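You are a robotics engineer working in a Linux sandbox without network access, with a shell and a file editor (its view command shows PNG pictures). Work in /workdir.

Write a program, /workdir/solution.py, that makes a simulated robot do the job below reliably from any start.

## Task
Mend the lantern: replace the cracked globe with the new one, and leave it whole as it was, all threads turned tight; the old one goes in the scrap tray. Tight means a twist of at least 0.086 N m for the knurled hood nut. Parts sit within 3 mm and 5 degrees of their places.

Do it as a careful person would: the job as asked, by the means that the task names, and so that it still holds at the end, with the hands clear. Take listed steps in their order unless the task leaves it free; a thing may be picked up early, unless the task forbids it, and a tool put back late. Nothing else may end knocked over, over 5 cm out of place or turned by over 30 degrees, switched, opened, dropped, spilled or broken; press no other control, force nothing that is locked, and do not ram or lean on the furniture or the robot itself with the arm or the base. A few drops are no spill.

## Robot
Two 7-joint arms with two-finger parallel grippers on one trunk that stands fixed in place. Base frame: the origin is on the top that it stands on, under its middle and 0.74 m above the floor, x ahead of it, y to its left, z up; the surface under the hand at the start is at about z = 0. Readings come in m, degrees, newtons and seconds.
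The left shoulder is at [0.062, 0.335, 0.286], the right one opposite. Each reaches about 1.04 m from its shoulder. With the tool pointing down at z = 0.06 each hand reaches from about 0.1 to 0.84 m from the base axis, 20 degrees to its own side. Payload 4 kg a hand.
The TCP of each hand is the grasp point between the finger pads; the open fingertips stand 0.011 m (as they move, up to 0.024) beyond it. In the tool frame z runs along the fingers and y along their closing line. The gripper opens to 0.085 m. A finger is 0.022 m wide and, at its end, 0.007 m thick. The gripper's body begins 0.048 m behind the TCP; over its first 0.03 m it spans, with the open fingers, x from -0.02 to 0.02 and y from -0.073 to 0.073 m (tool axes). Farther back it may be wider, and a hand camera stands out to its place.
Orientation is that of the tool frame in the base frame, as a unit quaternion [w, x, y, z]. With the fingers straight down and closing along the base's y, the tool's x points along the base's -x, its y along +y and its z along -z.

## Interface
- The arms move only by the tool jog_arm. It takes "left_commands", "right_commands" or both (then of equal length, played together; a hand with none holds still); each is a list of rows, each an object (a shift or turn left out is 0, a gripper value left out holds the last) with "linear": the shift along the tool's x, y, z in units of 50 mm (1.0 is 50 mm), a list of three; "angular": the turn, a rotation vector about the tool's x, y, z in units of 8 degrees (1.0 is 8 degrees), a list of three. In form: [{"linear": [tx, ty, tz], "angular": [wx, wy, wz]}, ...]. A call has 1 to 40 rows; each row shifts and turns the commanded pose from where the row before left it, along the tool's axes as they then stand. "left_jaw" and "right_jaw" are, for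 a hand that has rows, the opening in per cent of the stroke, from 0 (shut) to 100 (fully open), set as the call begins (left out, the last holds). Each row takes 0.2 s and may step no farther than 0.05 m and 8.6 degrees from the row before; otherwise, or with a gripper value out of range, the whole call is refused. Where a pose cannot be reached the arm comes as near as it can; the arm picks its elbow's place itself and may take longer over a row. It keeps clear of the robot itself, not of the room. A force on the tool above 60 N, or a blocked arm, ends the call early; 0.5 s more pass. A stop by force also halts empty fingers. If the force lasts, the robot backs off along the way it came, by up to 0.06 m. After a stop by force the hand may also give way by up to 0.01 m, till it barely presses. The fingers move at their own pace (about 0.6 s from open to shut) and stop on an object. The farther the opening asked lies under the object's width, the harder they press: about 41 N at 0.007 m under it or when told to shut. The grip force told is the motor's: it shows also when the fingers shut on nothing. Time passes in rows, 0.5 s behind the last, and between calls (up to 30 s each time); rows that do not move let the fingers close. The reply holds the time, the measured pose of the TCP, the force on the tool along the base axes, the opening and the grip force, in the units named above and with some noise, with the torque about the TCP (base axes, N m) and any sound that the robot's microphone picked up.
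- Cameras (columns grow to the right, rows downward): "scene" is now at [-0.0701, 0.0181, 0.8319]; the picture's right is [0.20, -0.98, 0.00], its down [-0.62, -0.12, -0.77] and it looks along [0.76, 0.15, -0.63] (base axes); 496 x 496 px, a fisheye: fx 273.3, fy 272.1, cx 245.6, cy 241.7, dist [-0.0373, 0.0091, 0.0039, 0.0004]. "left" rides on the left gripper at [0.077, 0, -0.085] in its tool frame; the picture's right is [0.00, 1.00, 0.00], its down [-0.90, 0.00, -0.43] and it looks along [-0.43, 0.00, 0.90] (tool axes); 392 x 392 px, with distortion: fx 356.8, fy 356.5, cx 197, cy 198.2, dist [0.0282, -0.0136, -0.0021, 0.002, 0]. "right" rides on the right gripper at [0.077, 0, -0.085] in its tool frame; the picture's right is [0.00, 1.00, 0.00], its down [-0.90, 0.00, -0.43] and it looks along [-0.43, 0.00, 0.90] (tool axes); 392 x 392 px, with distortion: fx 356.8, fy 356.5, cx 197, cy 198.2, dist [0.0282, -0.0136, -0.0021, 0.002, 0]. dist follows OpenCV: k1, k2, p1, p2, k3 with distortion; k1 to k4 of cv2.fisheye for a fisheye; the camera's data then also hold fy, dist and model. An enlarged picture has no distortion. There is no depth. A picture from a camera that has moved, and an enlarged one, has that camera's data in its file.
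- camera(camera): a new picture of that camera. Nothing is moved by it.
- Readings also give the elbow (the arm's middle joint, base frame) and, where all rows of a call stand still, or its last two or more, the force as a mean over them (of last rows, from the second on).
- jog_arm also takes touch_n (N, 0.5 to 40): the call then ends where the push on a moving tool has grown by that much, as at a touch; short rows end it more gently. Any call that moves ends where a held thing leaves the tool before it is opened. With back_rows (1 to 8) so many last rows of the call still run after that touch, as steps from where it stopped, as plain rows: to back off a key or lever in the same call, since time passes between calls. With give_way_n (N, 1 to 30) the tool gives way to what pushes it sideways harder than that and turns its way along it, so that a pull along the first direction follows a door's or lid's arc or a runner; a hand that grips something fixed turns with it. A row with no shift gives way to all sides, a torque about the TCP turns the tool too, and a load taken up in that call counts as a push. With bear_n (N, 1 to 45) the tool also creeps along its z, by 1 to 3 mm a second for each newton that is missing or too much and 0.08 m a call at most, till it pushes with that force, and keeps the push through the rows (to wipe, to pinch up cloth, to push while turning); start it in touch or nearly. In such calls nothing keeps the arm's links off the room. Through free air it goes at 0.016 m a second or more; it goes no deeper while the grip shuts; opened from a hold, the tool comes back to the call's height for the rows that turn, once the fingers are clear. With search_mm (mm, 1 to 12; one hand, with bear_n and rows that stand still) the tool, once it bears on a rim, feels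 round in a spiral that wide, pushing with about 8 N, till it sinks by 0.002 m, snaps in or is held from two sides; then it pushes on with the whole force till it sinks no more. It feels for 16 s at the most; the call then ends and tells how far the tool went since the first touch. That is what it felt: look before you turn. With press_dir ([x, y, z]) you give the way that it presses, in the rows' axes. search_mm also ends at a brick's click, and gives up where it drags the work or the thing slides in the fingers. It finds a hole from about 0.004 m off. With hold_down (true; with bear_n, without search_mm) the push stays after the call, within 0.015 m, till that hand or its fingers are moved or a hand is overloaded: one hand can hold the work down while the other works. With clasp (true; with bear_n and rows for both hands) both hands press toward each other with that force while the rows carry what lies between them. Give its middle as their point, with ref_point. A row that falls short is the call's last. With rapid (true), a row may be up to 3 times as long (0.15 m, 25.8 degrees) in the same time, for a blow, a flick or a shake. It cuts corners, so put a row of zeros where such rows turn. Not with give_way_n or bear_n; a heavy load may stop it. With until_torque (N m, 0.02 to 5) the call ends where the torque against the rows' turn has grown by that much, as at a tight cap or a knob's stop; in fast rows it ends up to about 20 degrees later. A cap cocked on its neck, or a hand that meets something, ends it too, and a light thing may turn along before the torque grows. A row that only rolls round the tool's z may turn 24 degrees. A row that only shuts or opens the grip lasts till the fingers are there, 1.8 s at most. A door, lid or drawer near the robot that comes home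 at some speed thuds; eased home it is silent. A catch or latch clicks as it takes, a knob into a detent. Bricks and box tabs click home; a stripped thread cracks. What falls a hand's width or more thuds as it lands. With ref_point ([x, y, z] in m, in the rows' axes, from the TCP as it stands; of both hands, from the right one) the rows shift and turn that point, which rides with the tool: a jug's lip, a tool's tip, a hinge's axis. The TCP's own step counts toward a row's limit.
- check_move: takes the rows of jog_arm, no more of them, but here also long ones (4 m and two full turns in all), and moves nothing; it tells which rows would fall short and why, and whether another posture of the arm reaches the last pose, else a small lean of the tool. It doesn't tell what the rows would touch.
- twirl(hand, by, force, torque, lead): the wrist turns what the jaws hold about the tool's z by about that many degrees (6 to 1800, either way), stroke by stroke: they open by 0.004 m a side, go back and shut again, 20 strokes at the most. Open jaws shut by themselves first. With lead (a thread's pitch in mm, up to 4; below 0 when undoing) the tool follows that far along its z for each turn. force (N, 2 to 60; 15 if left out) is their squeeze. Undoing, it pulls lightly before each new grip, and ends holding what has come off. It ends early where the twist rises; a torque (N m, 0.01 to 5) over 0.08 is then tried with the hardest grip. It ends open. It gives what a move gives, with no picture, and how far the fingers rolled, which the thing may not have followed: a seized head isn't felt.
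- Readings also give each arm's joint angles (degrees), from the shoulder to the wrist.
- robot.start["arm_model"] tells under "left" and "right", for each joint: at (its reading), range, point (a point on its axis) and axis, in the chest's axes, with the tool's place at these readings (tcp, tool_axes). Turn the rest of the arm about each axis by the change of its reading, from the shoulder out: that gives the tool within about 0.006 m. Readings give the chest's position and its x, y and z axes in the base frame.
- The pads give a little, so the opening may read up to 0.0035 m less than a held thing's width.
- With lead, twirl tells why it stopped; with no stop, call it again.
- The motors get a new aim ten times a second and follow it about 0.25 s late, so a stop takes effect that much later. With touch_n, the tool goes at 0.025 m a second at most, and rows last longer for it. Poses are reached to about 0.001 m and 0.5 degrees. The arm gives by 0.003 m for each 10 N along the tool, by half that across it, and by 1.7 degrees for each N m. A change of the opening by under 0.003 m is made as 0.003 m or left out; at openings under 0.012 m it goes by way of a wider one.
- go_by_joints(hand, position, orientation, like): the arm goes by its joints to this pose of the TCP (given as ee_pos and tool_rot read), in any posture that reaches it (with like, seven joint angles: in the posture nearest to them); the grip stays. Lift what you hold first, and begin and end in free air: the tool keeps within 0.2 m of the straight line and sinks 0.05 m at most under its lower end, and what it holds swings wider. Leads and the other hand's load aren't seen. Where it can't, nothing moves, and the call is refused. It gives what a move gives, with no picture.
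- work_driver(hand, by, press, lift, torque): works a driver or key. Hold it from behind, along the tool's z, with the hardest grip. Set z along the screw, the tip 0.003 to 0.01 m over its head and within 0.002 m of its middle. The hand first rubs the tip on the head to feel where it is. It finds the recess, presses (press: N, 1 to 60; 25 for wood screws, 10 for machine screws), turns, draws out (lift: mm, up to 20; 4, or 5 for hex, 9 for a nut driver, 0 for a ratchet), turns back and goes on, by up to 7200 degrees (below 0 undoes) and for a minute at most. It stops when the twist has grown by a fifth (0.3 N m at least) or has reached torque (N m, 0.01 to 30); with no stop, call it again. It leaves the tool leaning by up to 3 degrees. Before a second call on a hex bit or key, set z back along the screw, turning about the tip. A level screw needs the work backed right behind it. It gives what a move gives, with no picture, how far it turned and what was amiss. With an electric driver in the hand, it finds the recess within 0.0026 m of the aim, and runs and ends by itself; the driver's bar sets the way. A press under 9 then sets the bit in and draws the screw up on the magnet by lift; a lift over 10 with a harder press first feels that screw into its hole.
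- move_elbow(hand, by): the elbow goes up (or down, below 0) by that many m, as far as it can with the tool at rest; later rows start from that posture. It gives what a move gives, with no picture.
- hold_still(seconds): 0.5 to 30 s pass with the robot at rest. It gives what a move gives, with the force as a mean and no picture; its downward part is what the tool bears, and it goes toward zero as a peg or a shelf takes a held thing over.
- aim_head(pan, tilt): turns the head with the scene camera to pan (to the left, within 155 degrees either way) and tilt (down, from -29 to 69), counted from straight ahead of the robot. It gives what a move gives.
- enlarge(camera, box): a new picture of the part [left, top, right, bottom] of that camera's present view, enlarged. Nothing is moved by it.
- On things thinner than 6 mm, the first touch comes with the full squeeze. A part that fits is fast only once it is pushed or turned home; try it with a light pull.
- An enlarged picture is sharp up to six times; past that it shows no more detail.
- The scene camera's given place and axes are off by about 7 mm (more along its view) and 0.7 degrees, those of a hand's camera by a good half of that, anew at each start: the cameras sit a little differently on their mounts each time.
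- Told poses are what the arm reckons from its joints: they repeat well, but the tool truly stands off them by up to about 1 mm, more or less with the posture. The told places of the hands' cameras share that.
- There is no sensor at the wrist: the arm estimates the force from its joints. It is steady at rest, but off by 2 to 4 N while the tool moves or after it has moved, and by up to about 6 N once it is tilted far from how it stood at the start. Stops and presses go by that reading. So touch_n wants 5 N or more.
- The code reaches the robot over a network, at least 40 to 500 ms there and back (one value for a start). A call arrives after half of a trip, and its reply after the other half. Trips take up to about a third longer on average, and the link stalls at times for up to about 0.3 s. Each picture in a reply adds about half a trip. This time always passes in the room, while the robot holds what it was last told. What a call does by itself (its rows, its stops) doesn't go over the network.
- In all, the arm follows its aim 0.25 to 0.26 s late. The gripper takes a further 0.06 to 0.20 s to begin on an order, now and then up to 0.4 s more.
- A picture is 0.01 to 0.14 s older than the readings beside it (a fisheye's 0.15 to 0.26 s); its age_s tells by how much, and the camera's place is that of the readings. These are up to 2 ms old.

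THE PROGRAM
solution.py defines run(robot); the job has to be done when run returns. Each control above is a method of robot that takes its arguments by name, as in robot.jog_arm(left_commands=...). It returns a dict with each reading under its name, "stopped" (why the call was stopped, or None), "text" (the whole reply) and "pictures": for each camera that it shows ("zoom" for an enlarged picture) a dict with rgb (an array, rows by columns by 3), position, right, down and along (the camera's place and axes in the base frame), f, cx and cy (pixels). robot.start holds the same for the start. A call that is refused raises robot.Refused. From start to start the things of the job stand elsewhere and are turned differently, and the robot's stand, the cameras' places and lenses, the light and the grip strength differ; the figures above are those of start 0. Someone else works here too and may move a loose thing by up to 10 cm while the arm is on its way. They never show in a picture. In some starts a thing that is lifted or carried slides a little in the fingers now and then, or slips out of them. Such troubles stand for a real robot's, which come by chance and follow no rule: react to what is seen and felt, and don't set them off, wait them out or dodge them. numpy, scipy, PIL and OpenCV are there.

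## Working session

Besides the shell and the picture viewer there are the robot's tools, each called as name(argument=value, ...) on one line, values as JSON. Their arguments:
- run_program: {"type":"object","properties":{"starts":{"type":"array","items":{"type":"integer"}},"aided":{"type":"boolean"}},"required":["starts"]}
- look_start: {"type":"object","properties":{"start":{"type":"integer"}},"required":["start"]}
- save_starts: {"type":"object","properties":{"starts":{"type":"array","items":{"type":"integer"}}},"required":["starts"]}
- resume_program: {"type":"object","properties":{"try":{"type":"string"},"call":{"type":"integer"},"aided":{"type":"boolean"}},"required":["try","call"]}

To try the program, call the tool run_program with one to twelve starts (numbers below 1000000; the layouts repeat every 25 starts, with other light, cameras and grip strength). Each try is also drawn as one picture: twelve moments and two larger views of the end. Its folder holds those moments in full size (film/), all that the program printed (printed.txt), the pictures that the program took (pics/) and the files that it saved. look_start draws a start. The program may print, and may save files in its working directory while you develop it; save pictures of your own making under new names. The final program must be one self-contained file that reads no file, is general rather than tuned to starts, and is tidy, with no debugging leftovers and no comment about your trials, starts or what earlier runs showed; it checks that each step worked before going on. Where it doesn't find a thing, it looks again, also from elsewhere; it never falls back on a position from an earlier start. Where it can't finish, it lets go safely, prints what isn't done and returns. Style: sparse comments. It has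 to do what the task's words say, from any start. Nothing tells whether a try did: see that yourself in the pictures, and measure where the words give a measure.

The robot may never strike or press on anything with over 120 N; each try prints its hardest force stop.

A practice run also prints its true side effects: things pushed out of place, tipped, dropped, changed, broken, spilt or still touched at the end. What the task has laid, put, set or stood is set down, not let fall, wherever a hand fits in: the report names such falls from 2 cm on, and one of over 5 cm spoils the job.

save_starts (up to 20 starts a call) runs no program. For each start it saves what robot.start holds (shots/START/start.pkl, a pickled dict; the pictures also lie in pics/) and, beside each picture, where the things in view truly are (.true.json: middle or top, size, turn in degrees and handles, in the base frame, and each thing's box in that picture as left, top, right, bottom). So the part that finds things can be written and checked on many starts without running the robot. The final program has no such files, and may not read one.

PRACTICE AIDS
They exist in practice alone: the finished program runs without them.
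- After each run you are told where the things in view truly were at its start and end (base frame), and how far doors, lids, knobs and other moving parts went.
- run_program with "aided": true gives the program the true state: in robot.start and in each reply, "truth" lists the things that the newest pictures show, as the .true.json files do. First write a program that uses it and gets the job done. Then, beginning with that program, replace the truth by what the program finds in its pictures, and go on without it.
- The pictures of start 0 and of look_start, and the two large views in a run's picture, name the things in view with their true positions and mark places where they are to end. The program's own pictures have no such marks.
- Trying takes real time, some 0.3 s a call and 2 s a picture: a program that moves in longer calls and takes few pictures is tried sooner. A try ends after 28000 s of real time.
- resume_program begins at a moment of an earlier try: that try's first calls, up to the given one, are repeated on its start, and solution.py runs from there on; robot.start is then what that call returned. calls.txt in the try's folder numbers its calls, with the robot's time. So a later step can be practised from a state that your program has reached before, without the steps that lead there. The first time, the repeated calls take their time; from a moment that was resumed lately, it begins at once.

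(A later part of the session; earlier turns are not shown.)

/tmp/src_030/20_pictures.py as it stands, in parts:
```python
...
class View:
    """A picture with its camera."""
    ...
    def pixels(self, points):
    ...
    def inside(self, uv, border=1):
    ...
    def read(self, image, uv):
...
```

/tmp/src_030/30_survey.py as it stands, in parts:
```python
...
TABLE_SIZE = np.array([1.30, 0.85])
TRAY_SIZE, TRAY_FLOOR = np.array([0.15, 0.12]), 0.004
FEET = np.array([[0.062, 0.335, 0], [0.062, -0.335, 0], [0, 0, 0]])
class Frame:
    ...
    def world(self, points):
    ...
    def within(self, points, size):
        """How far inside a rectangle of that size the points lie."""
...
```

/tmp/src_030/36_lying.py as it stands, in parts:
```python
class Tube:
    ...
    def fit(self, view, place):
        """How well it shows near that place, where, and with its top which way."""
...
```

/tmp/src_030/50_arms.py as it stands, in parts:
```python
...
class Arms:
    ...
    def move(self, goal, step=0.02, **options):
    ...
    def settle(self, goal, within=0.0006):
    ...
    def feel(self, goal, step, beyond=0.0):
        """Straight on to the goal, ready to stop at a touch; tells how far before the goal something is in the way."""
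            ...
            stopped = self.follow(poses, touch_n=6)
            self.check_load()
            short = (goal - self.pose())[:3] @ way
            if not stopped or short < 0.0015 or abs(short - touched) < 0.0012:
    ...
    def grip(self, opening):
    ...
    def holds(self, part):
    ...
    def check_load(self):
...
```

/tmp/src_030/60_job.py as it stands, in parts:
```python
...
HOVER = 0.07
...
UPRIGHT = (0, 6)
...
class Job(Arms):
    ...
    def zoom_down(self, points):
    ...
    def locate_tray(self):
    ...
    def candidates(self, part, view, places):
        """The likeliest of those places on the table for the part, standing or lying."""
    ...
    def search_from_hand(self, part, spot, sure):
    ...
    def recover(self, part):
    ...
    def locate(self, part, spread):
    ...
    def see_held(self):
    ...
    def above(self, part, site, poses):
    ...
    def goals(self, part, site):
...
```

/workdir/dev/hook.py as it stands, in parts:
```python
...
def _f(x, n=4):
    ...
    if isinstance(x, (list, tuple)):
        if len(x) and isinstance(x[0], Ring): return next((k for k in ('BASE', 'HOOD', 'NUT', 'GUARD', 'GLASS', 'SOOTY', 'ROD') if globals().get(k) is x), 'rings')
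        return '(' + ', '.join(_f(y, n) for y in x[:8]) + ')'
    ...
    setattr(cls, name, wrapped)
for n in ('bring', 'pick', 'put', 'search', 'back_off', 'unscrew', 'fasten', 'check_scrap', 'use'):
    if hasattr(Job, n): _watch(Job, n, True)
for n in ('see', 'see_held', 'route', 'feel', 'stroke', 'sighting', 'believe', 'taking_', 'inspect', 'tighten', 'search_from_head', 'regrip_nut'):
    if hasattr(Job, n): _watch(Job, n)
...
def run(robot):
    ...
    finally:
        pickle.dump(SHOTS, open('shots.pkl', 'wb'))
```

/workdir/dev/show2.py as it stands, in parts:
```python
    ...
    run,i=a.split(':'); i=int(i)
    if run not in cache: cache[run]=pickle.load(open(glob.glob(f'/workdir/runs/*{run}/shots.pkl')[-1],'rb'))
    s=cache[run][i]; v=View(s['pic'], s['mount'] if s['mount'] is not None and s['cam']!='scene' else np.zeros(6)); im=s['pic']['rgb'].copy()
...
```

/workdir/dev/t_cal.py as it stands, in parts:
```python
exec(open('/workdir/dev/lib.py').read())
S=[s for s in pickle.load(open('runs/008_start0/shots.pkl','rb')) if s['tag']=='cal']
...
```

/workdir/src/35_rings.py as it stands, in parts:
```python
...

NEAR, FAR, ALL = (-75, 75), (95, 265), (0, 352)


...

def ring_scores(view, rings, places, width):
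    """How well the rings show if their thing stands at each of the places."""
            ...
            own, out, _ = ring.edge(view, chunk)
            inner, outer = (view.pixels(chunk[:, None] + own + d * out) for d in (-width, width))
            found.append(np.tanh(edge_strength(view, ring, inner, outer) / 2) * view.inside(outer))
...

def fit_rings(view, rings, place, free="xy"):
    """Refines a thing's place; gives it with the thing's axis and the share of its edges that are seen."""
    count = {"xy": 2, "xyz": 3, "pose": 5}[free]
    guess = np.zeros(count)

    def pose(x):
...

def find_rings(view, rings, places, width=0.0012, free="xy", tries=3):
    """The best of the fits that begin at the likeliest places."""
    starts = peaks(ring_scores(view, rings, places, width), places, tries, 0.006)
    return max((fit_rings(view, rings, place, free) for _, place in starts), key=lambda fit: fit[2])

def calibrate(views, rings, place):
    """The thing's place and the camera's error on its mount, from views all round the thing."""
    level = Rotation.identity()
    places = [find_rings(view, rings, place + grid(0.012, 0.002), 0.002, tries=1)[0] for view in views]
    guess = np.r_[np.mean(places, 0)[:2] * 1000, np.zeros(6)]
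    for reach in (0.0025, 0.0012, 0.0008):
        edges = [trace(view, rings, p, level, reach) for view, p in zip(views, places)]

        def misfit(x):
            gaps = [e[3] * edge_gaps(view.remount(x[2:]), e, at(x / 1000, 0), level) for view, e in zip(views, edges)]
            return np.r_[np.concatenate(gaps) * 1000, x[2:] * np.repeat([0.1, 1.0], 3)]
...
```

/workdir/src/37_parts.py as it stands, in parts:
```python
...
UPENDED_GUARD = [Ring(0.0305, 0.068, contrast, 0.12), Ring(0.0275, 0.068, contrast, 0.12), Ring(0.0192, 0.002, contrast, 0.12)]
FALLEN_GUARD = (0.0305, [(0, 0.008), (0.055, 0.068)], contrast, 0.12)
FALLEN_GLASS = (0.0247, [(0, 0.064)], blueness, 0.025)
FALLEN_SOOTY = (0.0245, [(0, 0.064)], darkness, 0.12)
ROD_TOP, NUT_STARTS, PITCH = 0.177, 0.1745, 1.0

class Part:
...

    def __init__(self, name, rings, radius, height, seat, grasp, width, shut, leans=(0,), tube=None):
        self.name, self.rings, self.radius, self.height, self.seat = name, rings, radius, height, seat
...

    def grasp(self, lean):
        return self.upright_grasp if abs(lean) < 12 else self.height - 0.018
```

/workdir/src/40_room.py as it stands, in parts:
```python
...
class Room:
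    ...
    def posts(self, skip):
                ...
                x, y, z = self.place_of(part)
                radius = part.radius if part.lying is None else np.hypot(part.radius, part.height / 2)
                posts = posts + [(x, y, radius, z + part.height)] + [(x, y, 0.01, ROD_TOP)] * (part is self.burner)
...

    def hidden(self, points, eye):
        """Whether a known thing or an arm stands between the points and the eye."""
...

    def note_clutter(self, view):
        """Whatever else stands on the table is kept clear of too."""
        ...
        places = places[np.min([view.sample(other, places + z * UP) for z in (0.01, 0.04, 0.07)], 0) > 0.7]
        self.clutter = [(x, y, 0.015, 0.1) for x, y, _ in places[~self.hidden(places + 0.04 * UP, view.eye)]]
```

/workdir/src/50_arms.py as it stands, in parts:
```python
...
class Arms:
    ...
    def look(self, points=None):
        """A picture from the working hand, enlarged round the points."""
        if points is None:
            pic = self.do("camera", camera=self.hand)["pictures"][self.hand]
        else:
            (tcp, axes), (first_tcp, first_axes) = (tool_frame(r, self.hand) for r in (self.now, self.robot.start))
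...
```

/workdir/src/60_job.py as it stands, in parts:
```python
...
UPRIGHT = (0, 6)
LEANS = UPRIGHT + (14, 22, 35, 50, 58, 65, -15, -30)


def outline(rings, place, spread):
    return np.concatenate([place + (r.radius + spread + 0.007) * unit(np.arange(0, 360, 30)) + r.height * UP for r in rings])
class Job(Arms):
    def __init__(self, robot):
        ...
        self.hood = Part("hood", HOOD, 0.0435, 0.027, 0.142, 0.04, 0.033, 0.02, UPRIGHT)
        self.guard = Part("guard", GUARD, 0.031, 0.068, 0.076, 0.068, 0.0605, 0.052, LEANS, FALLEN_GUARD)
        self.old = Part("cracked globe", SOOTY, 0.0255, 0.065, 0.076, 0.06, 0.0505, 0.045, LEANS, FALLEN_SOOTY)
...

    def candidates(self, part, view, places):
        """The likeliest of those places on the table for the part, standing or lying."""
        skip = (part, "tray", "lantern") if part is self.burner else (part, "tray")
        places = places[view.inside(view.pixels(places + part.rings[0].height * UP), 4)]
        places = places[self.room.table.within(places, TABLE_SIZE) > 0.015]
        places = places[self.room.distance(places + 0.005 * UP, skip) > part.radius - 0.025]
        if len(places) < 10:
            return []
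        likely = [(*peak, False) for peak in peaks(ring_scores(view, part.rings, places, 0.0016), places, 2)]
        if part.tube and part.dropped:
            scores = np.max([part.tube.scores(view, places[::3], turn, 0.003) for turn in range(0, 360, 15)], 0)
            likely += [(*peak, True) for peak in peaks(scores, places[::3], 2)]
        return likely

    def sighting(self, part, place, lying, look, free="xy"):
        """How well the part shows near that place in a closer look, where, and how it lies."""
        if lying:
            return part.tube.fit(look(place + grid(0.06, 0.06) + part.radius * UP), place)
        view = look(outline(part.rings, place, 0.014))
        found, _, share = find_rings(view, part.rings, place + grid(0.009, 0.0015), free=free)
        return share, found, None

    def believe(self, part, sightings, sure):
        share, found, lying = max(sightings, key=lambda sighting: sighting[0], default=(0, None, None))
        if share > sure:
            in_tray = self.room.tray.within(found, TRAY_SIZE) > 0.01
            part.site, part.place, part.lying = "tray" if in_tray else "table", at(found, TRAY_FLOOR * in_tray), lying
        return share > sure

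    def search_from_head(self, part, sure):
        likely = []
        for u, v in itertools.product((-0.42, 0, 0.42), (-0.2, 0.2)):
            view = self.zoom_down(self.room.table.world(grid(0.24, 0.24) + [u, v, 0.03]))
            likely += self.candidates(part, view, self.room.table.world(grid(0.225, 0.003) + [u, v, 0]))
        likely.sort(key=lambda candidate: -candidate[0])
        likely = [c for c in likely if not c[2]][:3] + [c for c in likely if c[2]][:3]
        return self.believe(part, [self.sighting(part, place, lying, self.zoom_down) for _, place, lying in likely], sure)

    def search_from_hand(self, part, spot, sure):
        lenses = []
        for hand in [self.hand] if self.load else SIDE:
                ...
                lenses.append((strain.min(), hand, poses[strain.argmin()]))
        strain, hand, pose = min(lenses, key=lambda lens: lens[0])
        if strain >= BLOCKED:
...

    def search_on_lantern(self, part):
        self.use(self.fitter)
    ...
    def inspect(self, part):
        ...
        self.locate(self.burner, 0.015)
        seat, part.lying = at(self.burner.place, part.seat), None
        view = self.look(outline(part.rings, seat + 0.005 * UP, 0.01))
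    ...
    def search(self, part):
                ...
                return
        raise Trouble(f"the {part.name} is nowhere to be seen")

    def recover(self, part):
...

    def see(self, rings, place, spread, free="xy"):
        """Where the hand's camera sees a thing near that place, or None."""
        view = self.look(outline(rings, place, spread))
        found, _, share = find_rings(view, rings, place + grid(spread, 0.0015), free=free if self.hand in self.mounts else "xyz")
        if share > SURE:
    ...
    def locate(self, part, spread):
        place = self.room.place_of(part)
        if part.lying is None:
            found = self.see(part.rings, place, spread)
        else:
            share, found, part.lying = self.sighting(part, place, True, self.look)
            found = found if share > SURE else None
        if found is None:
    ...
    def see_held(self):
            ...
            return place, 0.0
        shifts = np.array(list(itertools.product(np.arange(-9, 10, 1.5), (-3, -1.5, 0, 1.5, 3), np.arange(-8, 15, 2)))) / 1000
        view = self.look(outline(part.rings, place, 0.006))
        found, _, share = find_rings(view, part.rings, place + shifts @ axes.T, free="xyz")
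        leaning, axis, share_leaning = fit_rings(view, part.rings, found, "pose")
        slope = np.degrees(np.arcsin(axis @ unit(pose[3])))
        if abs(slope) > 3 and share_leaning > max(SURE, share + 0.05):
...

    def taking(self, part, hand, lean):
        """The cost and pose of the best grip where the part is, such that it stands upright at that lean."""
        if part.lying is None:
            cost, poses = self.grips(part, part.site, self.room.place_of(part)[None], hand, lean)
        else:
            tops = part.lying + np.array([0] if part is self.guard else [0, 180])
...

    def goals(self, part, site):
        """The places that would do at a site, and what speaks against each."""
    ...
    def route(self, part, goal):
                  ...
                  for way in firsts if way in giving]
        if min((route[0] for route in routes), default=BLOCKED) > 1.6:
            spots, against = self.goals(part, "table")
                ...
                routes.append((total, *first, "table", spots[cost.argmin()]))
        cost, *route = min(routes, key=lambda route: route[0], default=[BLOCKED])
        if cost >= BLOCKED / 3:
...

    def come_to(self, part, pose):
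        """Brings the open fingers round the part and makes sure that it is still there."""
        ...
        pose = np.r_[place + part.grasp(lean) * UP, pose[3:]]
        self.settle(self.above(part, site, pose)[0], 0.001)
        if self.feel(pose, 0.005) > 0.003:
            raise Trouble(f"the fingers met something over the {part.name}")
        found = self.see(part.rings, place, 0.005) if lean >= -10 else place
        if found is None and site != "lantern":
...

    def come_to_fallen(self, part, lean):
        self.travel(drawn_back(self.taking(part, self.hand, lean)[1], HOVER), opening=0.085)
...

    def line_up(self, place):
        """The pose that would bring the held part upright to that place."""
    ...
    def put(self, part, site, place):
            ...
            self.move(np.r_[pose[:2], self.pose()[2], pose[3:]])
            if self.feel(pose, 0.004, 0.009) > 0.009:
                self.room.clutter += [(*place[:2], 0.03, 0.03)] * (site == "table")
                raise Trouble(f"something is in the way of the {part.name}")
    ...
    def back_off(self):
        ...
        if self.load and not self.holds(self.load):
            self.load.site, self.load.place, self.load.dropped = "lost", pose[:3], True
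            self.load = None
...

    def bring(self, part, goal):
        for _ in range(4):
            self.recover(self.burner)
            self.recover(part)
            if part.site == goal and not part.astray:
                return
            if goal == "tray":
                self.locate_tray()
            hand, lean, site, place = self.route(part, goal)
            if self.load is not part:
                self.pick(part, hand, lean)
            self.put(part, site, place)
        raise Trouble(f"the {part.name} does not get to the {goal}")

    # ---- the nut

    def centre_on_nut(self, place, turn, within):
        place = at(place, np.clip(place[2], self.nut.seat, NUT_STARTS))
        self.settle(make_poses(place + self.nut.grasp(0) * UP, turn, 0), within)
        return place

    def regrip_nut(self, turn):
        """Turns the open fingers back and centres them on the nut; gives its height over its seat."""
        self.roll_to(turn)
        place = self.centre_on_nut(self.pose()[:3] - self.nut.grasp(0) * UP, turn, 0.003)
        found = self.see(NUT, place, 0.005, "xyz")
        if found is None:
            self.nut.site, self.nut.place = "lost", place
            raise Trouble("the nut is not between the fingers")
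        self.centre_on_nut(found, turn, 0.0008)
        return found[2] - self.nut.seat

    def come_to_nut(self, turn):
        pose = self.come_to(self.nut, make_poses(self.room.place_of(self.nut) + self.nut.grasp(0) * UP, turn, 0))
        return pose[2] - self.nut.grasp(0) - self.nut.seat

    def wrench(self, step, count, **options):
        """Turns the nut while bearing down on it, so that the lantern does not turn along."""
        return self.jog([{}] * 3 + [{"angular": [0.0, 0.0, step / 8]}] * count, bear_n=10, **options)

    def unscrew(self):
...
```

```bash
cd /workdir && python3 - <<'E'
def sub(p,a,b):
    s=open(p).read(); assert s.count(a)==1,(p,a,s.count(a)); open(p,'w').write(s.replace(a,b))
def between(p,a,b,new):
    s=open(p).read(); i=s.index(a); j=s.index(b,i); open(p,'w').write(s[:i]+new+s[j:])
p='src/37_parts.py'
between(p,'FALLEN_GUARD =','ROD_TOP,','''FALLEN_GUARD = (0.0306, [(0, 0.0075), (0.0555, 0.0685)], contrast, 0.1)
FALLEN_GLASS = (0.0238, [(0, 0.0656)], blueness, 0.025)
FALLEN_SOOTY = (0.0238, [(0, 0.0652)], darkness, 0.12)
''')
between(p,'    def __init__(self, name','    def grasp(','''    def __init__(self, name, rings, radius, height, seat, grasp, width, shut, leans=(0,), tube=None, upended=None):
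        self.name, self.radius, self.height, self.seat = name, radius, height, seat
        self.rings, self.tube, self.upended = rings, tube, upended
        self.upright_grasp, self.width, self.shut, self.leans = grasp, width, shut, leans
        self.opening = min(0.085, width + 0.035)
        self.site, self.place, self.top, self.turned = "lantern", None, UP, 0.0
        self.astray = self.may_have_fallen = False

    def edges(self, top):
        return self.rings if top[2] > 0 else self.upended if top[2] < 0 else [Tube(top, *self.tube)]

    def attitudes(self):
        """The ways its top may point: standing, lying, upended."""
        groups = [(self.rings, [UP]), (self.tube, unit(np.arange(0, 360, 15))), (self.upended, [-UP])]
        return [tops for edges, tops in groups[:3 if self.may_have_fallen else 1] if edges]

''')
p='src/40_room.py'
sub(p,"part.radius if part.lying is None else","part.radius if part.top[2] else")
between(p,'    def hidden(','    def note_clutter','''    def hidden(self, points, eye, margin, skip=()):
        """Whether a known thing or an arm stands between the points and the eye."""
        rays = points[..., None, :] + np.linspace(0, 0.5, 25)[:, None] * (eye - points)[..., None, :]
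        arms = np.linalg.norm(rays[..., None, :2] - FEET[:2, :2], axis=-1).min(-1) - 0.063
        return np.minimum(self.distance(rays, skip), arms).min(-1) < margin

''')
sub(p,"view.eye)]]","view.eye, 0.022)]]")

p='src/60_job.py'
sub(p,"LEANS, FALLEN_GUARD)","LEANS, FALLEN_GUARD, UPENDED_GUARD)")
sub(p,'''LEANS = UPRIGHT + (14, 22, 35, 50, 58, 65, -15, -30)
''','''LEANS = UPRIGHT + (14, 22, 35, 50, 58, 65, -15, -30)
TIPPING_LEANS = (-40, -32, -25, -12, 0, 14, 30, 50, 58, 65)
TIPPING_DEPTH = 0.013
''')
sub(p,'''def outline(rings''','''def least(options):
    return min(options, key=lambda option: option[0], default=[np.inf])


def outline(rings''')
between(p,'    def candidates(','    def search_from_hand(','''    def candidates(self, part, view, places):
        """For each attitude of the part, the likeliest of those places on the table."""
        skip = (part, "tray", "lantern") if part is self.burner else (part, "tray")
        places = places[view.inside(view.pixels(places + part.rings[0].height * UP), 4)]
        places = places[self.room.table.within(places, TABLE_SIZE) > 0.015]
        places = places[self.room.distance(places + 0.005 * UP, skip) > part.radius - 0.025]
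        likely = [[] for _ in part.attitudes()]
        for found, tops in zip(likely, part.attitudes()) if len(places) > 10 else ():
            some, width = (places, 0.0016) if len(tops) == 1 else (places[::3], 0.003)
            scores = np.max([ring_scores(view, part.edges(top), some, width) for top in tops], 0)
            for score, place in peaks(scores, some, 12):
                if len(found) < 2 and (tops[0] is UP or not self.room.hidden(place + 0.04 * UP, view.eye, 0.001, skip)):
                    found.append((score, place, tops[0]))
        return likely

    def sighting(self, part, place, top, look, free="xy"):
        """How well the part shows near that place in a closer look, where, and with its top which way."""
        view, tops = look(outline(part.edges(top), place, 0.014)), [top]
        if not top[2]:
            for half, step, width, turns in ((0.024, 0.004, 0.003, np.r_[0:360:8]), (0.006, 0.001, 0.0012, np.r_[-8:9, 172:189])):
                places, tops = place + grid(half, step), unit(heading(top) + turns)
                scores = np.array([ring_scores(view, part.edges(way), places, width) for way in tops])
                place, top = places[scores.max(0).argmax()], tops[scores.max(1).argmax()]
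            tops = [top, -top]
        fits = [(*find_rings(view, part.edges(top), place + grid(0.009, 0.0015), free=free), top) for top in tops]
        found, _, share, top = max(fits, key=lambda fit: fit[2])
        return share, at(found, place[2]), top

    def believe(self, part, sightings, sure):
        share, found, top = max(sightings, key=lambda sighting: sighting[0], default=(0, None, None))
        if share > sure:
            in_tray = self.room.tray.within(found, TRAY_SIZE) > 0.01
            part.site, part.place, part.top = "tray" if in_tray else "table", at(found, TRAY_FLOOR * in_tray), top
        return share > sure

    def search_from_head(self, part, sure):
        sections = []
        for u, v in itertools.product((-0.42, 0, 0.42), (-0.2, 0.2)):
            view = self.zoom_down(self.room.table.world(grid(0.24, 0.24) + [u, v, 0.03]))
            sections.append(self.candidates(part, view, self.room.table.world(grid(0.225, 0.003) + [u, v, 0])))
        likely = [c for found in zip(*sections) for c in sorted(sum(found, []), key=lambda c: -c[0])[:3]]
        return self.believe(part, [self.sighting(part, place, top, self.zoom_down) for _, place, top in likely], sure)

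''')
between(p,'        strain, hand, pose = min(lenses','    def search_on_lantern','''        strain, hand, pose = least(lenses)
        if strain >= BLOCKED:
            return False
        self.use(hand)
        self.travel(pose)
        likely = sum(self.candidates(part, self.look(), at(spot, 0) + grid(0.22, 0.0025)), [])
        return self.believe(part, [self.sighting(part, place, top, self.look, "xyz") for _, place, top in likely], sure)

''')
sub(p,"seat, part.lying = at(self.burner.place, part.seat), None","seat, part.top = at(self.burner.place, part.seat), UP")
sub(p,'''                return
        raise Trouble(f"the {part.name} is nowhere''','''                return
            part.may_have_fallen = True
        raise Trouble(f"the {part.name} is nowhere''')
sub(p,'''        if part.lying is None:
            found = self.see(part.rings, place, spread)
        else:
            share, found, part.lying = self.sighting(part, place, True, self.look)
''','''        if part.top[2]:
            found = self.see(part.edges(part.top), place, spread)
        else:
            share, found, part.top = self.sighting(part, place, part.top, self.look, self.freedom())
''')
sub(p,'''    def see(self, rings''','''    def freedom(self, free="xy"):
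        return free if self.hand in self.mounts else "xyz"

    def see(self, rings''')
sub(p,'free=free if self.hand in self.mounts else "xyz")','free=self.freedom(free))')
between(p,'    def taking(','    def goals(','''    def taking(self, part, hand, lean):
        cost, poses = self.grips(part, part.site, self.room.place_of(part)[None], hand, lean)
        return cost[0], poses[0]

''')
sub(p,"if min((route[0] for route in routes), default=BLOCKED) > 1.6:","if least(routes)[0] > 1.6:")
sub(p,"min(routes, key=lambda route: route[0], default=[BLOCKED])","least(routes)")
between(p,'    def come_to_fallen(','    def line_up(','''    def close_on(self, part):
        self.grip(part.shut)
        if not self.holds(part):
            self.grip(part.opening)
            part.site, part.place = "lost", self.room.place_of(part)
            raise Trouble(f"the fingers missed the {part.name}")

    def lift(self, part, lean, goal):
        """Takes up the gripped part, which stands upright when the hand has that lean."""
        self.load, self.grip_lean, self.grip_turn = part, lean, goal[3]
        part.site, part.astray, self.trying, self.failed = "hand", False, None, []
        self.move(goal, 0.012)
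        self.check_load()

    def pick(self, part, hand, lean):
        self.use(hand)
        self.trying = self.taking(part, hand, lean)[1]
        if part is self.nut and part.site == "lantern":
            self.unscrew()
        else:
            self.come_to(part, self.trying)
            self.close_on(part)
        self.lift(part, lean, self.above(part, part.site, np.r_[self.pose()[:4], lean])[1])

    def set_down(self, pose):
        if self.feel(pose, 0.004, 0.009) > 0.009:
            if self.room.tray.within(pose[:3], TRAY_SIZE) < 0:
                self.room.clutter.append((*pose[:2], 0.03, 0.03))
            raise Trouble(f"something is in the way of the {self.load.name}")

''')
between(p,'            if self.feel(pose, 0.004, 0.009) > 0.009:\n                self.room.clutter +=','        self.check_load()\n        pose = self.pose()','            self.set_down(pose)\n')
between(p,'    def bring(','    # ---- the nut','''    def bring(self, part, goal):
        for _ in range(8):
            self.recover(self.burner)
            self.recover(part)
            if part.site == goal and not part.astray and (goal == "tray" or part.top[2] > 0):
                return
            if part.top[2] <= 0:
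                self.tip(part)
                continue
            if goal == "tray":
                self.locate_tray()
            hand, lean, site, place = self.route(part, goal)
            if self.load is not part:
                self.pick(part, hand, lean)
            self.put(part, site, place)
        raise Trouble(f"the {part.name} does not get to the {goal}")

    # ---- parts that have fallen over

    def fallen_grips(self, part, lean):
        """The poses of that lean which take a fallen part, by the lean at which it would then stand upright."""
        if part.top[2] < 0:
            return {lean + 180: make_poses(part.place + (part.height - TIPPING_DEPTH) * UP, np.arange(0, 360, 10), lean)}
        tops = np.array([part.top] if part.upended else [part.top, -part.top])
        points = part.place + (part.height / 2 - TIPPING_DEPTH) * tops + (part.radius + 0.003) * UP
        return {lean + 90: make_poses(points, heading(tops), lean), lean - 90: make_poses(points, heading(-tops), lean)}

    def tipping(self, part, hand, upright):
        """The cost and pose of the best way to set a fallen part down: as near upright as can be, with room to go on."""
        spots, against = self.goals(part, "table")
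        options = []
        for lean in TIPPING_LEANS:
            slope = wrap(upright - lean)
            if slope % 90 == 0 and (slope > -180 or part.top[2] < 0):
                points = spots + (part.radius + 0.003 if slope % 180 else part.height - TIPPING_DEPTH) * UP
                now, then = (make_poses(points, bearing(hand, spots), x) for x in (lean, {0: 0, 90: -32}.get(slope, 58)))
                cost = self.grip_cost(part, "table", hand, now) + self.grip_cost(part, "table", hand, then).clip(0, 2) + against
                options.append((cost.min() + abs(slope) / 45, now[cost.argmin()]))
        return least(options)

    def pick_fallen(self, part):
        options = []
        for hand, lean in itertools.product(SIDE, TIPPING_LEANS):
            for upright, poses in self.fallen_grips(part, lean).items():
                cost = self.grip_cost(part, part.site, hand, poses) + 0.4 * (hand != self.hand)
                if cost.min() < BLOCKED / 3:
                    options.append((cost.min() + self.tipping(part, hand, upright)[0], hand, upright, poses[cost.argmin()]))
        if least(options)[0] >= BLOCKED / 3:
            raise Trouble(f"no hand can stand the {part.name} up")
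        _, hand, upright, pose = least(options)
        self.use(hand)
        self.trying = pose
        self.travel(drawn_back(pose, HOVER), opening=part.opening)
        self.locate(part, 0.035)
        off, pose = least((abs(wrap(p[3] - pose[3])), p) for p in self.fallen_grips(part, pose[4])[upright])
        if off > 30:
            raise Trouble(f"the {part.name} lies otherwise")
        self.reach_for(part, drawn_back(pose, HOVER), pose)
        self.close_on(part)
        self.lift(part, upright, shifted(pose, HOVER * UP))

    def tip(self, part):
        """Turns a fallen part a quarter toward upright or, failing that, moves it to where there is room for it."""
        if self.load is not part:
            self.pick_fallen(part)
        pose = self.tipping(part, self.hand, self.grip_lean)[1]
        self.travel(shifted(pose, HOVER * UP))
        self.set_down(pose)
        part.site, part.place, self.load = "lost", at(pose, 0), None
        self.grip(part.opening)
        self.move(drawn_back(self.pose(), HOVER), 0.015)

''')
sub(p,'''        self.settle(self.above(part, site, pose)[0], 0.001)
        if self.feel(pose, 0.005) > 0.003:
            raise Trouble(f"the fingers met something over the {part.name}")
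''','''        self.reach_for(part, self.above(part, site, pose)[0], pose)
''')
sub(p,'''    def come_to(self, part, pose):''','''    def reach_for(self, part, start, pose):
        self.settle(start, 0.001)
        if self.feel(pose, 0.005) > 0.003:
            raise Trouble(f"the fingers met something over the {part.name}")

    def come_to(self, part, pose):''')
sub(p,"self.load.dropped","self.load.may_have_fallen")
sub(p,"np.arange(-8, 15, 2)","np.arange(-8, 27, 2)")
E
grep -n 'lying\|dropped' src/*.py; python3 dev/fake.py 0 6 11
cat > /tmp/d.py <<'E'
import sys; sys.path.insert(0,'/workdir/dev')
from lib import *
exec(open('/workdir/src/50_arms.py').read()+open('/workdir/src/60_job.py').read())
H=pickle.load(open('/tmp/held.pkl','rb'))
class J(Job):
    def __init__(s): 
        class R: start=geo.start(0)
        Job.__init__(s,R)
    def pose(s): return s.s['pose']
    def look(s,p=None): return View(s.s['pic'], s.s['mount'] if s.s['mount'] is not None else np.zeros(6))
NAME={'nut':'knurled hood nut','hood':'lantern hood','guard':'globe guard','cracked globe':'cracked globe','new globe':'new globe'}
j=J(); _fr=fit_rings
for s in H:
    j.s=s; j.load=next(p for p in j.parts if p.name==s['load']); j.grip_lean=round(s['pose'][4])
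    t=next(t for t in s['truth'] if t['name']==NAME[s['load']] and 'size' in t)
    f,sl=j.see_held(); print(s['id'],s['load'],j.grip_lean,np.round((f+j.load.height/2*UP-t['centre'])*1000),round(sl,1),t.get('tilt'))
E
python3 /tmp/d.py
```

```text
src/37_parts.py:35:        """The ways its top may point: standing, lying, upended."""
src/60_job.py:657:            sighting = self.sighting(self.old, self.old.place, self.old.lying is not None, self.zoom_down)
0  t 260 cpu 6 caddy 9.000 clutter 0 L[0.404 0.038] N[0.413 0.283] T[ 0.365 -0.28 ]
    nut:l0>tab[0.22, 0.1] hoo:l0>tab[0.61, 0.25] gua:l0>tab[0.22, -0.08] cra:l0>tra new:l0>lan gua:l0>lan hoo:l0>lan nut:l0>lan stroke 250
6  t 290 cpu 7 caddy 9.000 clutter 4 L[0.302 0.157] N[0.242 0.313] T[ 0.063 -0.16 ]
    nut:r0>tab[0.12, 0.16] hoo:r0>tab[0.2, -0.01] gua:r0>tab[0.31, -0.33] cra:r0>tab[0.44, 0.14] cra:r-15>tra new:r0>lan gua:r0>lan hoo:r0>lan nut:r0>lan stroke 250
11  t 260 cpu 6 caddy 0.151 clutter 0 L[0.233 0.302] N[0.218 0.013] T[ 0.3  -0.32]
    nut:r0>tab[0.15, 0.14] hoo:r0>tab[0.3, 0.14] gua:r0>tab[0.33, -0.07] cra:r0>tra new:r0>lan gua:r0>lan hoo:r0>lan nut:r0>lan stroke 200
021_start201:40 cracked globe 6 [-0.  0.  1.] 0.0 0
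023_start304:25 nut 0 [ 0. -1.  0.] 0.0 0
023_start304:35 guard 0 [ 0. -1. -0.] 0.0 1
023_start304:68 nut 0 [-1. -0. -0.] 0.0 0
023_start309:62 hood 0 [-0.  0.  1.] 0.0 0
023_start309:64 hood 0 [ 1. -0.  1.] 0.0 0
023_start313:30 hood 0 [-1.  1.  1.] 0.0 1
023_start313:41 cracked globe 0 [ 1. -1.  1.] 0.0 1
023_start313:52 guard 0 [ 0. -0.  1.] 0.0 0
023_start323:26 nut 0 [-1.  0. -0.] 0.0 0
026_start414:47 new globe 0 [ 1. -0.  2.] 0.0 0
026_start414:65 nut 0 [ 0. -0. -0.] 0.0 0
027_start425:25 nut 0 [ 0. -0. -0.] 0.0 1
027_start446:35 guard 0 [ 0.  0. -1.] 0.0 1
029_start481:27 nut 0 [-0. -0. -0.] 0.0 1
030_start400:32 hood 0 [ 1. -1.  1.] 0.0 0
030_start400:52 new globe 0 [2. 1. 2.] -5.0 5
030_start400:54 new globe 0 [-1. -1.  2.] 0.0 8
030_start400:56 new globe 0 [2. 0. 1.] -4.3 5
030_start503:37 guard 0 [-1. -1.  1.] 0.0 0
030_start515:32 hood 0 [1. 0. 0.] 0.0 0
030_start515:54 guard 0 [ 1.  0. -1.] 0.0 0
030_start517:66 nut 0 [-0. -0. -0.] 0.0 0
```

```bash
cd /workdir && sed -i 's/self.old.lying is not None, self.zoom_down/self.old.top, self.zoom_down/' src/60_job.py && cat >> /tmp/d.py <<'E'
ims=[]
for s in H:
    j.s=s; j.load=part=next(p for p in j.parts if p.name==s['load']); j.grip_lean=round(s['pose'][4]); v=j.look(); pose=s['pose']
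    place, axes = pose[:3] - part.grasp(j.grip_lean) * UP, tool_axes(pose)
    shifts = np.array(list(itertools.product(np.arange(-9, 10, 1.5), (-3, -1.5, 0, 1.5, 3), np.arange(-8, 27, 2)))) / 1000
    f,_,sh=find_rings(v,part.rings,place+shifts@axes.T,free='xyz'); l,ax,sh2=fit_rings(v,part.rings,f,'pose')
    print(s['id'],part.name,'%.2f %.2f'%(sh,sh2),np.degrees(np.arcsin([ax@unit(pose[3]),ax@unit(pose[3]+90)])).round(1),np.round((l-f)*1000,1))
    if '400:5' in s['id']: ims+=[draw(v,part.rings,f),draw(v,part.rings,l,ax)]
sheet(ims,3,392)
E
python3 /tmp/d.py | tail -23
```

```text
021_start201:40 cracked globe 0.80 0.81 [-0.5 -0.1] [ 0.3 -0.6  0.1]
023_start304:25 nut 0.92 0.91 [-1.6  0.8] [-0.2  0.1  0.1]
023_start304:35 guard 0.87 0.86 [ 0.7 -0.7] [ 1.3 -0.9 -0.6]
023_start304:68 nut 1.00 1.00 [-0.6  0.3] [-0.2  0.   0.1]
023_start309:62 hood 0.83 0.83 [-0.2  0.3] [0.1 0.  0. ]
023_start309:64 hood 0.83 0.83 [-0.1  0.1] [0.  0.  0.1]
023_start313:30 hood 0.83 0.83 [0.5 0.5] [ 0.1  0.  -0.1]
023_start313:41 cracked globe 0.95 0.95 [-0.7 -0.1] [0.5 1.1 0.4]
023_start313:52 guard 0.87 0.88 [0.3 0.1] [ 0.4  0.2 -0.2]
023_start323:26 nut 0.91 0.92 [-2.1  0.7] [0.2 0.2 0.2]
026_start414:47 new globe 0.96 0.96 [-0.1 -0.3] [-0.   0.4  0.1]
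026_start414:65 nut 0.99 0.99 [-1.1 -0.4] [-0.3 -0.1  0.2]
027_start425:25 nut 1.00 1.00 [ 0.2 -0.2] [-0.   0.1 -0.1]
027_start446:35 guard 0.84 0.88 [0.3 0.8] [-0.9  0.3 -0.2]
029_start481:27 nut 1.00 1.00 [ 0.8 -0.1] [-0.2 -0.1 -0.1]
030_start400:32 hood 0.81 0.81 [-0.2  0.3] [ 0.  -0.1  0.1]
030_start400:52 new globe 0.70 1.00 [-5. -2.] [9.3 1.2 5.3]
030_start400:54 new globe 0.58 0.58 [-1.2  1.5] [ 1.9 -1.6  1.1]
030_start400:56 new globe 0.68 1.00 [-4.3 -1.5] [4.5 0.7 1. ]
030_start503:37 guard 0.97 0.97 [ 0.  -0.1] [0.1 0.1 0. ]
030_start515:32 hood 0.81 0.82 [-0.1 -0.4] [0.1 0.  0.1]
030_start515:54 guard 0.99 0.96 [0.  0.2] [ 0.2 -0.1 -0. ]
030_start517:66 nut 1.00 0.99 [-0.3  0.3] [ 0.   0.1 -0.1]
```

```bash
cd /workdir && cat > dev/ed.py <<'E'
def sub(p,a,b):
    s=open(p).read(); assert s.count(a)==1,(p,a,s.count(a)); open(p,'w').write(s.replace(a,b))
def between(p,a,b,new):
    s=open(p).read(); i=s.index(a); j=s.index(b,i); open(p,'w').write(s[:i]+new+s[j:])
G,P,S,R,PA,RO,A,J=['/workdir/src/'+n+'.py' for n in '10_geometry 20_pictures 30_survey 35_rings 37_parts 40_room 50_arms 60_job'.split()]
E
python3 - <<'E'
exec(open('/workdir/dev/ed.py').read())
sub(R,'def fit_rings(view, rings, place, free="xy"):','def fit_rings(view, rings, place, free="xy", tilt=(0, 0)):')
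sub(R,'    guess = np.zeros(count)\n','    guess = np.r_[0.0, 0.0, 0.0, tilt][:count]\n')
sub(J,'''        leaning, axis, share_leaning = fit_rings(view, part.rings, found, "pose")
''','''        fits = [fit_rings(view, part.rings, found - part.height * np.radians(slope) * unit(pose[3]), "pose", -slope * axes[:, 1])
                for slope in (0, -8, 8, -16, 16)]
        leaning, axis, share_leaning = max(fits, key=lambda fit: fit[2])
''')
sub(A,'''        """A picture from the working hand, enlarged round the points."""
        if points is None:
            pic = self.do("camera", camera=self.hand)["pictures"][self.hand]
''','''        """A picture from the working hand: enlarged round the points, or else all that lies beyond the fingers."""
        if points is None:
            pic = self.do("camera", camera=self.hand)["pictures"][self.hand]
            pic = dict(pic, rgb=pic["rgb"][:int(0.63 * len(pic["rgb"]))])
''')
H='/workdir/dev/hook.py'
sub(H,"        pickle.dump(SHOTS, open('shots.pkl', 'wb'))","""        for s in SHOTS: s['pic'] = dict(s['pic'], rgb=cv2.imencode('.jpg', s['pic']['rgb'], [cv2.IMWRITE_JPEG_QUALITY, 98, cv2.IMWRITE_JPEG_SAMPLING_FACTOR, cv2.IMWRITE_JPEG_SAMPLING_FACTOR_444])[1])
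        pickle.dump(SHOTS, open('shots.pkl', 'wb'))""")
sub(H,"if len(x) and isinstance(x[0], Ring):","if len(x) and isinstance(x[0], Tube): return 'TUBE%.0f' % heading(x[0].top)\n        if len(x) and isinstance(x[0], Ring):")
sub(H,"'SOOTY', 'ROD')","'SOOTY', 'UPENDED_GUARD')")
sub(H,"'check_scrap', 'use')","'check_scrap', 'use', 'tip', 'pick_fallen', 'lift')")
sub(H,"'believe', 'taking_', ","")
s=open('/workdir/dev/lib.py').read()+'''
def shots(run):
    S=pickle.load(open(sorted(glob.glob(f'/workdir/runs/*{run}/shots.pkl'))[-1],'rb'))
    for s in S:
        if s['pic']['rgb'].ndim<3: s['pic']['rgb']=cv2.imdecode(s['pic']['rgb'],1)
    return S
'''
open('/workdir/dev/lib.py','w').write(s)
sub('/workdir/dev/show2.py',"pickle.load(open(glob.glob(f'/workdir/runs/*{run}/shots.pkl')[-1],'rb'))","shots(run)")
E
python3 /tmp/d.py | head -23 | tail -9
cat > /tmp/e.py <<'E'
import sys; sys.path.insert(0,'/workdir/dev')
from fake import *
F=pickle.load(open('/tmp/fallen.pkl','rb'))
for lay,k in ((0,84),(24,106)):
    j=J(Fake(lay)); j.i=lay; j.notes=[]; j.survey(); j.guard.site='lost'; j.guard.may_have_fallen=True
    s=F[k]; pic=s['pic']; v=View(dict(pic,rgb=pic['rgb'][:246]),s['mount']); t0=time.time()
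    print(j.candidates(j.guard,v,at(s['pose'],0)+grid(.22,.0025)),time.time()-t0)
E
python3 /tmp/e.py
```

```text
029_start481:27 nut 0 [-0. -0. -0.] 0.0 1
030_start400:32 hood 0 [ 1. -1.  1.] 0.0 0
030_start400:52 new globe 0 [2. 1. 2.] -5.0 5
030_start400:54 new globe 0 [-1. -1.  2.] 0.0 8
030_start400:56 new globe 0 [2. 0. 1.] -4.3 5
030_start503:37 guard 0 [-1. -1.  1.] 0.0 0
030_start515:32 hood 0 [1. 0. 0.] 0.0 0
030_start515:54 guard 0 [ 1.  0. -1.] 0.0 0
030_start517:66 nut 0 [-0. -0. -0.] 0.0 0
[[(np.float32(0.5803002), array([ 0.134, -0.111,  0.   ]), array([0., 0., 1.])), (np.float32(0.48498774), array([ 0.114, -0.108,  0.   ]), array([0., 0., 1.]))], [(np.float32(0.7075134), array([ 0.129, -0.098,  0.   ]), array([1., 0., 0.])), (np.float32(0.63915104), array([ 0.147, -0.086,  0.   ]), array([1., 0., 0.]))], [(np.float32(0.5656223), array([ 0.122, -0.113,  0.   ]), array([-0., -0., -1.])), (np.float32(0.52652955), array([ 0.127, -0.093,  0.   ]), array([-0., -0., -1.]))]] 2.0609419345855713
[[(np.float32(0.7914502), array([ 0.184, -0.006,  0.   ]), array([0., 0., 1.])), (np.float32(0.5517314), array([0.174, 0.012, 0.   ]), array([0., 0., 1.]))], [(np.float32(0.72195256), array([ 0.174, -0.016,  0.   ]), array([1., 0., 0.])), (np.float32(0.6294696), array([0.181, 0.004, 0.   ]), array([1., 0., 0.]))], [(np.float32(0.7879339), array([ 0.186, -0.001,  0.   ]), array([-0., -0., -1.])), (np.float32(0.73800415), array([ 0.176, -0.021,  0.   ]), array([-0., -0., -1.]))]] 1.720733404159546
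```

```bash
cd /workdir && python3 - <<'E'
exec(open('/workdir/dev/ed.py').read())
sub(J,"look(outline(part.edges(top), place, 0.014)), [top]","look(outline(part.edges(top), place, 0.018)), [top]")
sub(J,"place + grid(0.009, 0.0015), free=free), top)","place + grid(0.018, 0.0015), free=free), top)")
E
cat >> /tmp/d.py <<'E'
s=H[17]; j.s=s; v=j.look(); part=j.new; pose=s['pose']; place, axes = pose[:3] - part.grasp(0) * UP, tool_axes(pose)
f,_,sh=find_rings(v,part.rings,place+shifts@axes.T,free='xyz'); ims=[]
for slope in (0,-8,8,-16,16):
    l,ax,sh=fit_rings(v, part.rings, f - part.height * np.radians(slope) * unit(pose[3]), "pose", -slope * axes[:, 1]); print(slope,sh,np.degrees(np.arcsin([ax@unit(pose[3]),ax@unit(pose[3]+90)])).round(1)); ims.append(draw(v,part.rings,l,ax))
sheet(ims,3,450)
E
python3 /tmp/d.py | tail -5
```

```text
0 0.5781824 [-1.2  1.5]
-8 0.5706527 [-8.2  2.5]
8 0.6072713 [-1.1 -2.6]
-16 0.36797887 [-18.    7.2]
16 0.56720996 [ 1.3 -0.9]
```

View /workdir/pics/m.png

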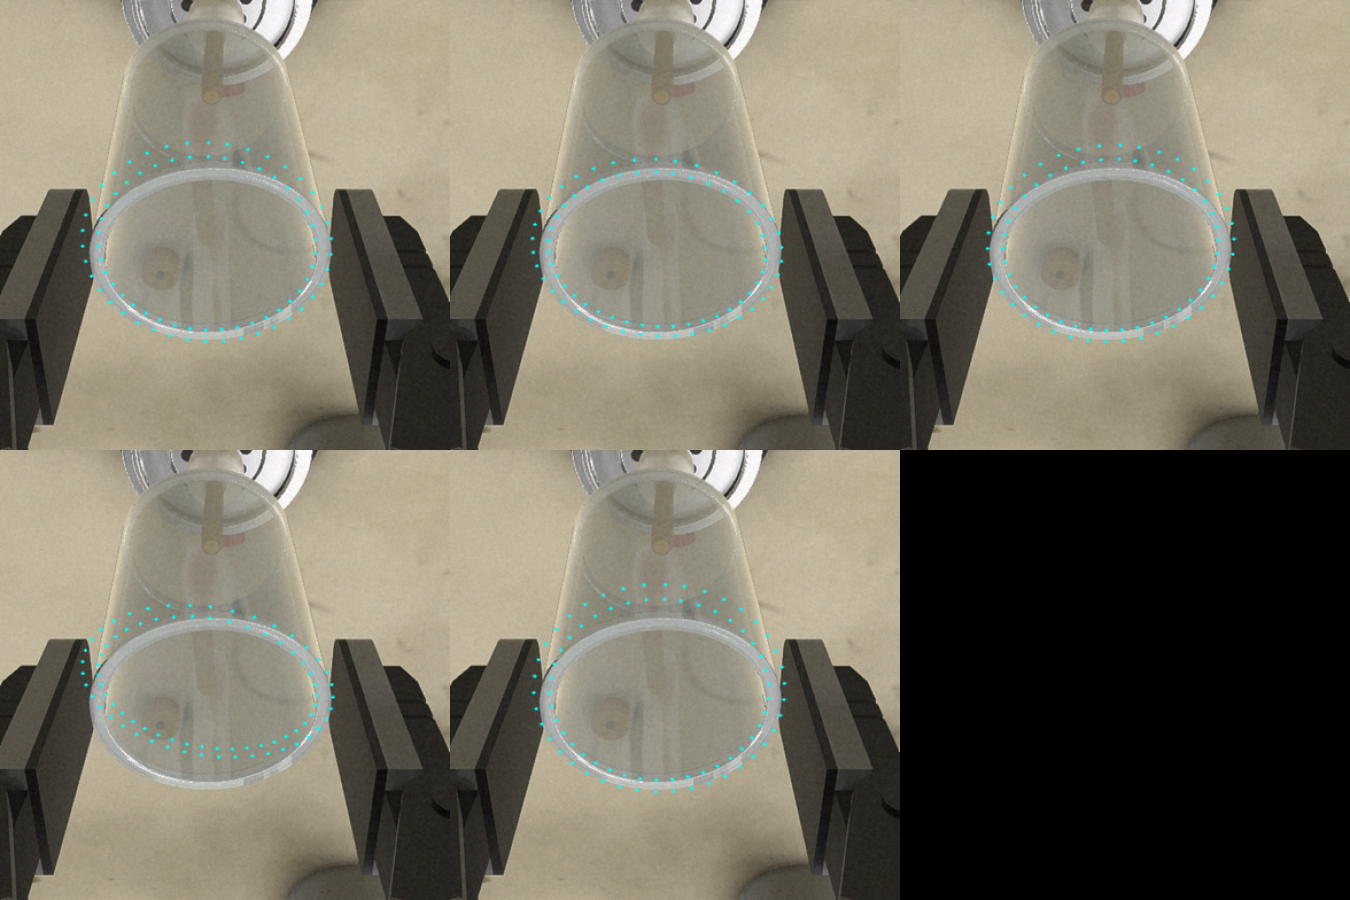

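```bash
cd /workdir && python3 - <<'E'
exec(open('/workdir/dev/ed.py').read())
sub(R,"NEAR, FAR, ALL = (-75, 75), (95, 265), (0, 352)\n","FAR, ALL = (95, 265), (0, 352)\nLEVEL = Rotation.identity()\n")
sub(R,"def ring_scores(view, rings, places, width):","def ring_scores(view, rings, places, width, tilt=LEVEL):")
sub(R,"chunk[:, None] + own + d * out)","chunk[:, None] + (own + d * out) @ tilt.as_matrix().T)")
sub(R,'tilt=(0, 0)):','tilt=LEVEL):')
sub(R,'np.r_[0.0, 0.0, 0.0, tilt][:count]','np.r_[0.0, 0.0, 0.0, tilt.as_rotvec(degrees=True)][:count]')
sub(R,'free="xy", tries=3):','free="xy", tries=3, tilt=LEVEL):')
sub(R,'peaks(ring_scores(view, rings, places, width),','peaks(ring_scores(view, rings, places, width, tilt),')
sub(R,'fit_rings(view, rings, place, free) for','fit_rings(view, rings, place, free, tilt) for')
sub(R,"    level = Rotation.identity()\n","")
s=open(R).read().replace("p, level, reach","p, LEVEL, reach").replace("0), level)","0), LEVEL)"); open(R,'w').write(s)
between(J,'        view = self.look(outline(part.rings, place, 0.006))','        leaning, axis, share_leaning','''        view, places = self.look(outline(part.rings, place, 0.006)), place + shifts @ axes.T
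        found, _, share = find_rings(view, part.rings, places, free="xyz")
        tilts = Rotation.from_rotvec(np.outer(np.arange(-18, 19, 6), axes[:, 1]), degrees=True)
        fits = [find_rings(view, part.rings, places + part.height * (UP - tilt.apply(UP)), free="pose", tries=1, tilt=tilt)
                for tilt in tilts]
''')
E
grep -n NEAR src/*; time python3 /tmp/d.py 2>&1 | head -23
cat > dev/x_drop.py <<'E'
RNG = np.random.default_rng(int(_time.time()))
def drop(self, part):
    """dev: lets a part fall out of the moving, tilted hand"""
    self.recover(part)
    if self.load is not part:
        h, lean, _, _ = self.route(part, 'tray'); self.pick(part, h, lean)
    spots, against = self.goals(part, 'table')
    for _ in range(300):
        spot = spots[(against + RNG.uniform(0, 0.8, len(spots))).argmin()]
        pose = make_poses(spot + RNG.uniform(0.14, 0.22) * UP, bearing(self.hand, spot) + RNG.uniform(-100, 100), self.grip_lean + RNG.uniform(-25, 25))
        if self.room.strain(self.hand, pose, part) < 1: break
    self.travel(pose); self.grip(0.085); log('## DROPPED', part.name); self.back_off()
def mend(self):
    self.survey()
    self.insist(self.calibrate_camera)
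    self.insist(self.recover, self.new)
    for part in (self.nut, self.hood):
        self.insist(self.bring, part, "table")
    for part in (self.guard, self.guard, self.guard, self.old, self.new, self.guard):
        self.insist(drop, self, part)
        self.insist(self.bring, part, "table"); log('## STANDS', part.name)
    self.use(None)
Job.mend = mend
E
dev/build.sh dev/x_drop.py
```

```text
src/20_pictures.py:44:        values = cv2.remap(image, rows, None, cv2.INTER_LINEAR, borderMode=cv2.BORDER_REPLICATE)
021_start201:40 cracked globe 6 [-0.  0.  1.] 0.0 0
023_start304:25 nut 0 [ 0. -1.  0.] 0.0 0
023_start304:35 guard 0 [ 0. -1. -0.] 0.0 1
023_start304:68 nut 0 [-1. -0. -0.] 0.0 0
023_start309:62 hood 0 [-0.  0.  1.] 0.0 0
023_start309:64 hood 0 [ 1. -0.  1.] 0.0 0
023_start313:30 hood 0 [-1.  1.  1.] 0.0 1
023_start313:41 cracked globe 0 [ 1. -1.  1.] 0.0 1
023_start313:52 guard 0 [ 0. -0.  1.] 0.0 0
023_start323:26 nut 0 [-1.  0. -0.] 0.0 0
026_start414:47 new globe 0 [ 1. -0.  2.] 0.0 0
026_start414:65 nut 0 [ 0. -0. -0.] 0.0 0
027_start425:25 nut 0 [ 0. -0. -0.] 0.0 1
027_start446:35 guard 0 [ 0.  0. -1.] 0.0 1
029_start481:27 nut 0 [-0. -0. -0.] 0.0 1
030_start400:32 hood 0 [ 1. -1.  1.] 0.0 0
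030_start400:52 new globe 0 [2. 1. 2.] -5.0 5
030_start400:54 new globe 0 [4. 0. 1.] -7.5 8
030_start400:56 new globe 0 [2. 0. 1.] -4.4 5
030_start503:37 guard 0 [-1. -1.  1.] 0.0 0
030_start515:32 hood 0 [1. 0. 0.] 0.0 0
030_start515:54 guard 0 [ 1.  0. -1.] 0.0 0
030_start517:66 nut 0 [-0. -0. -0.] 0.0 0
1550 solution.py
real	0m11.572s
user	0m11.265s
sys	0m0.428s
```

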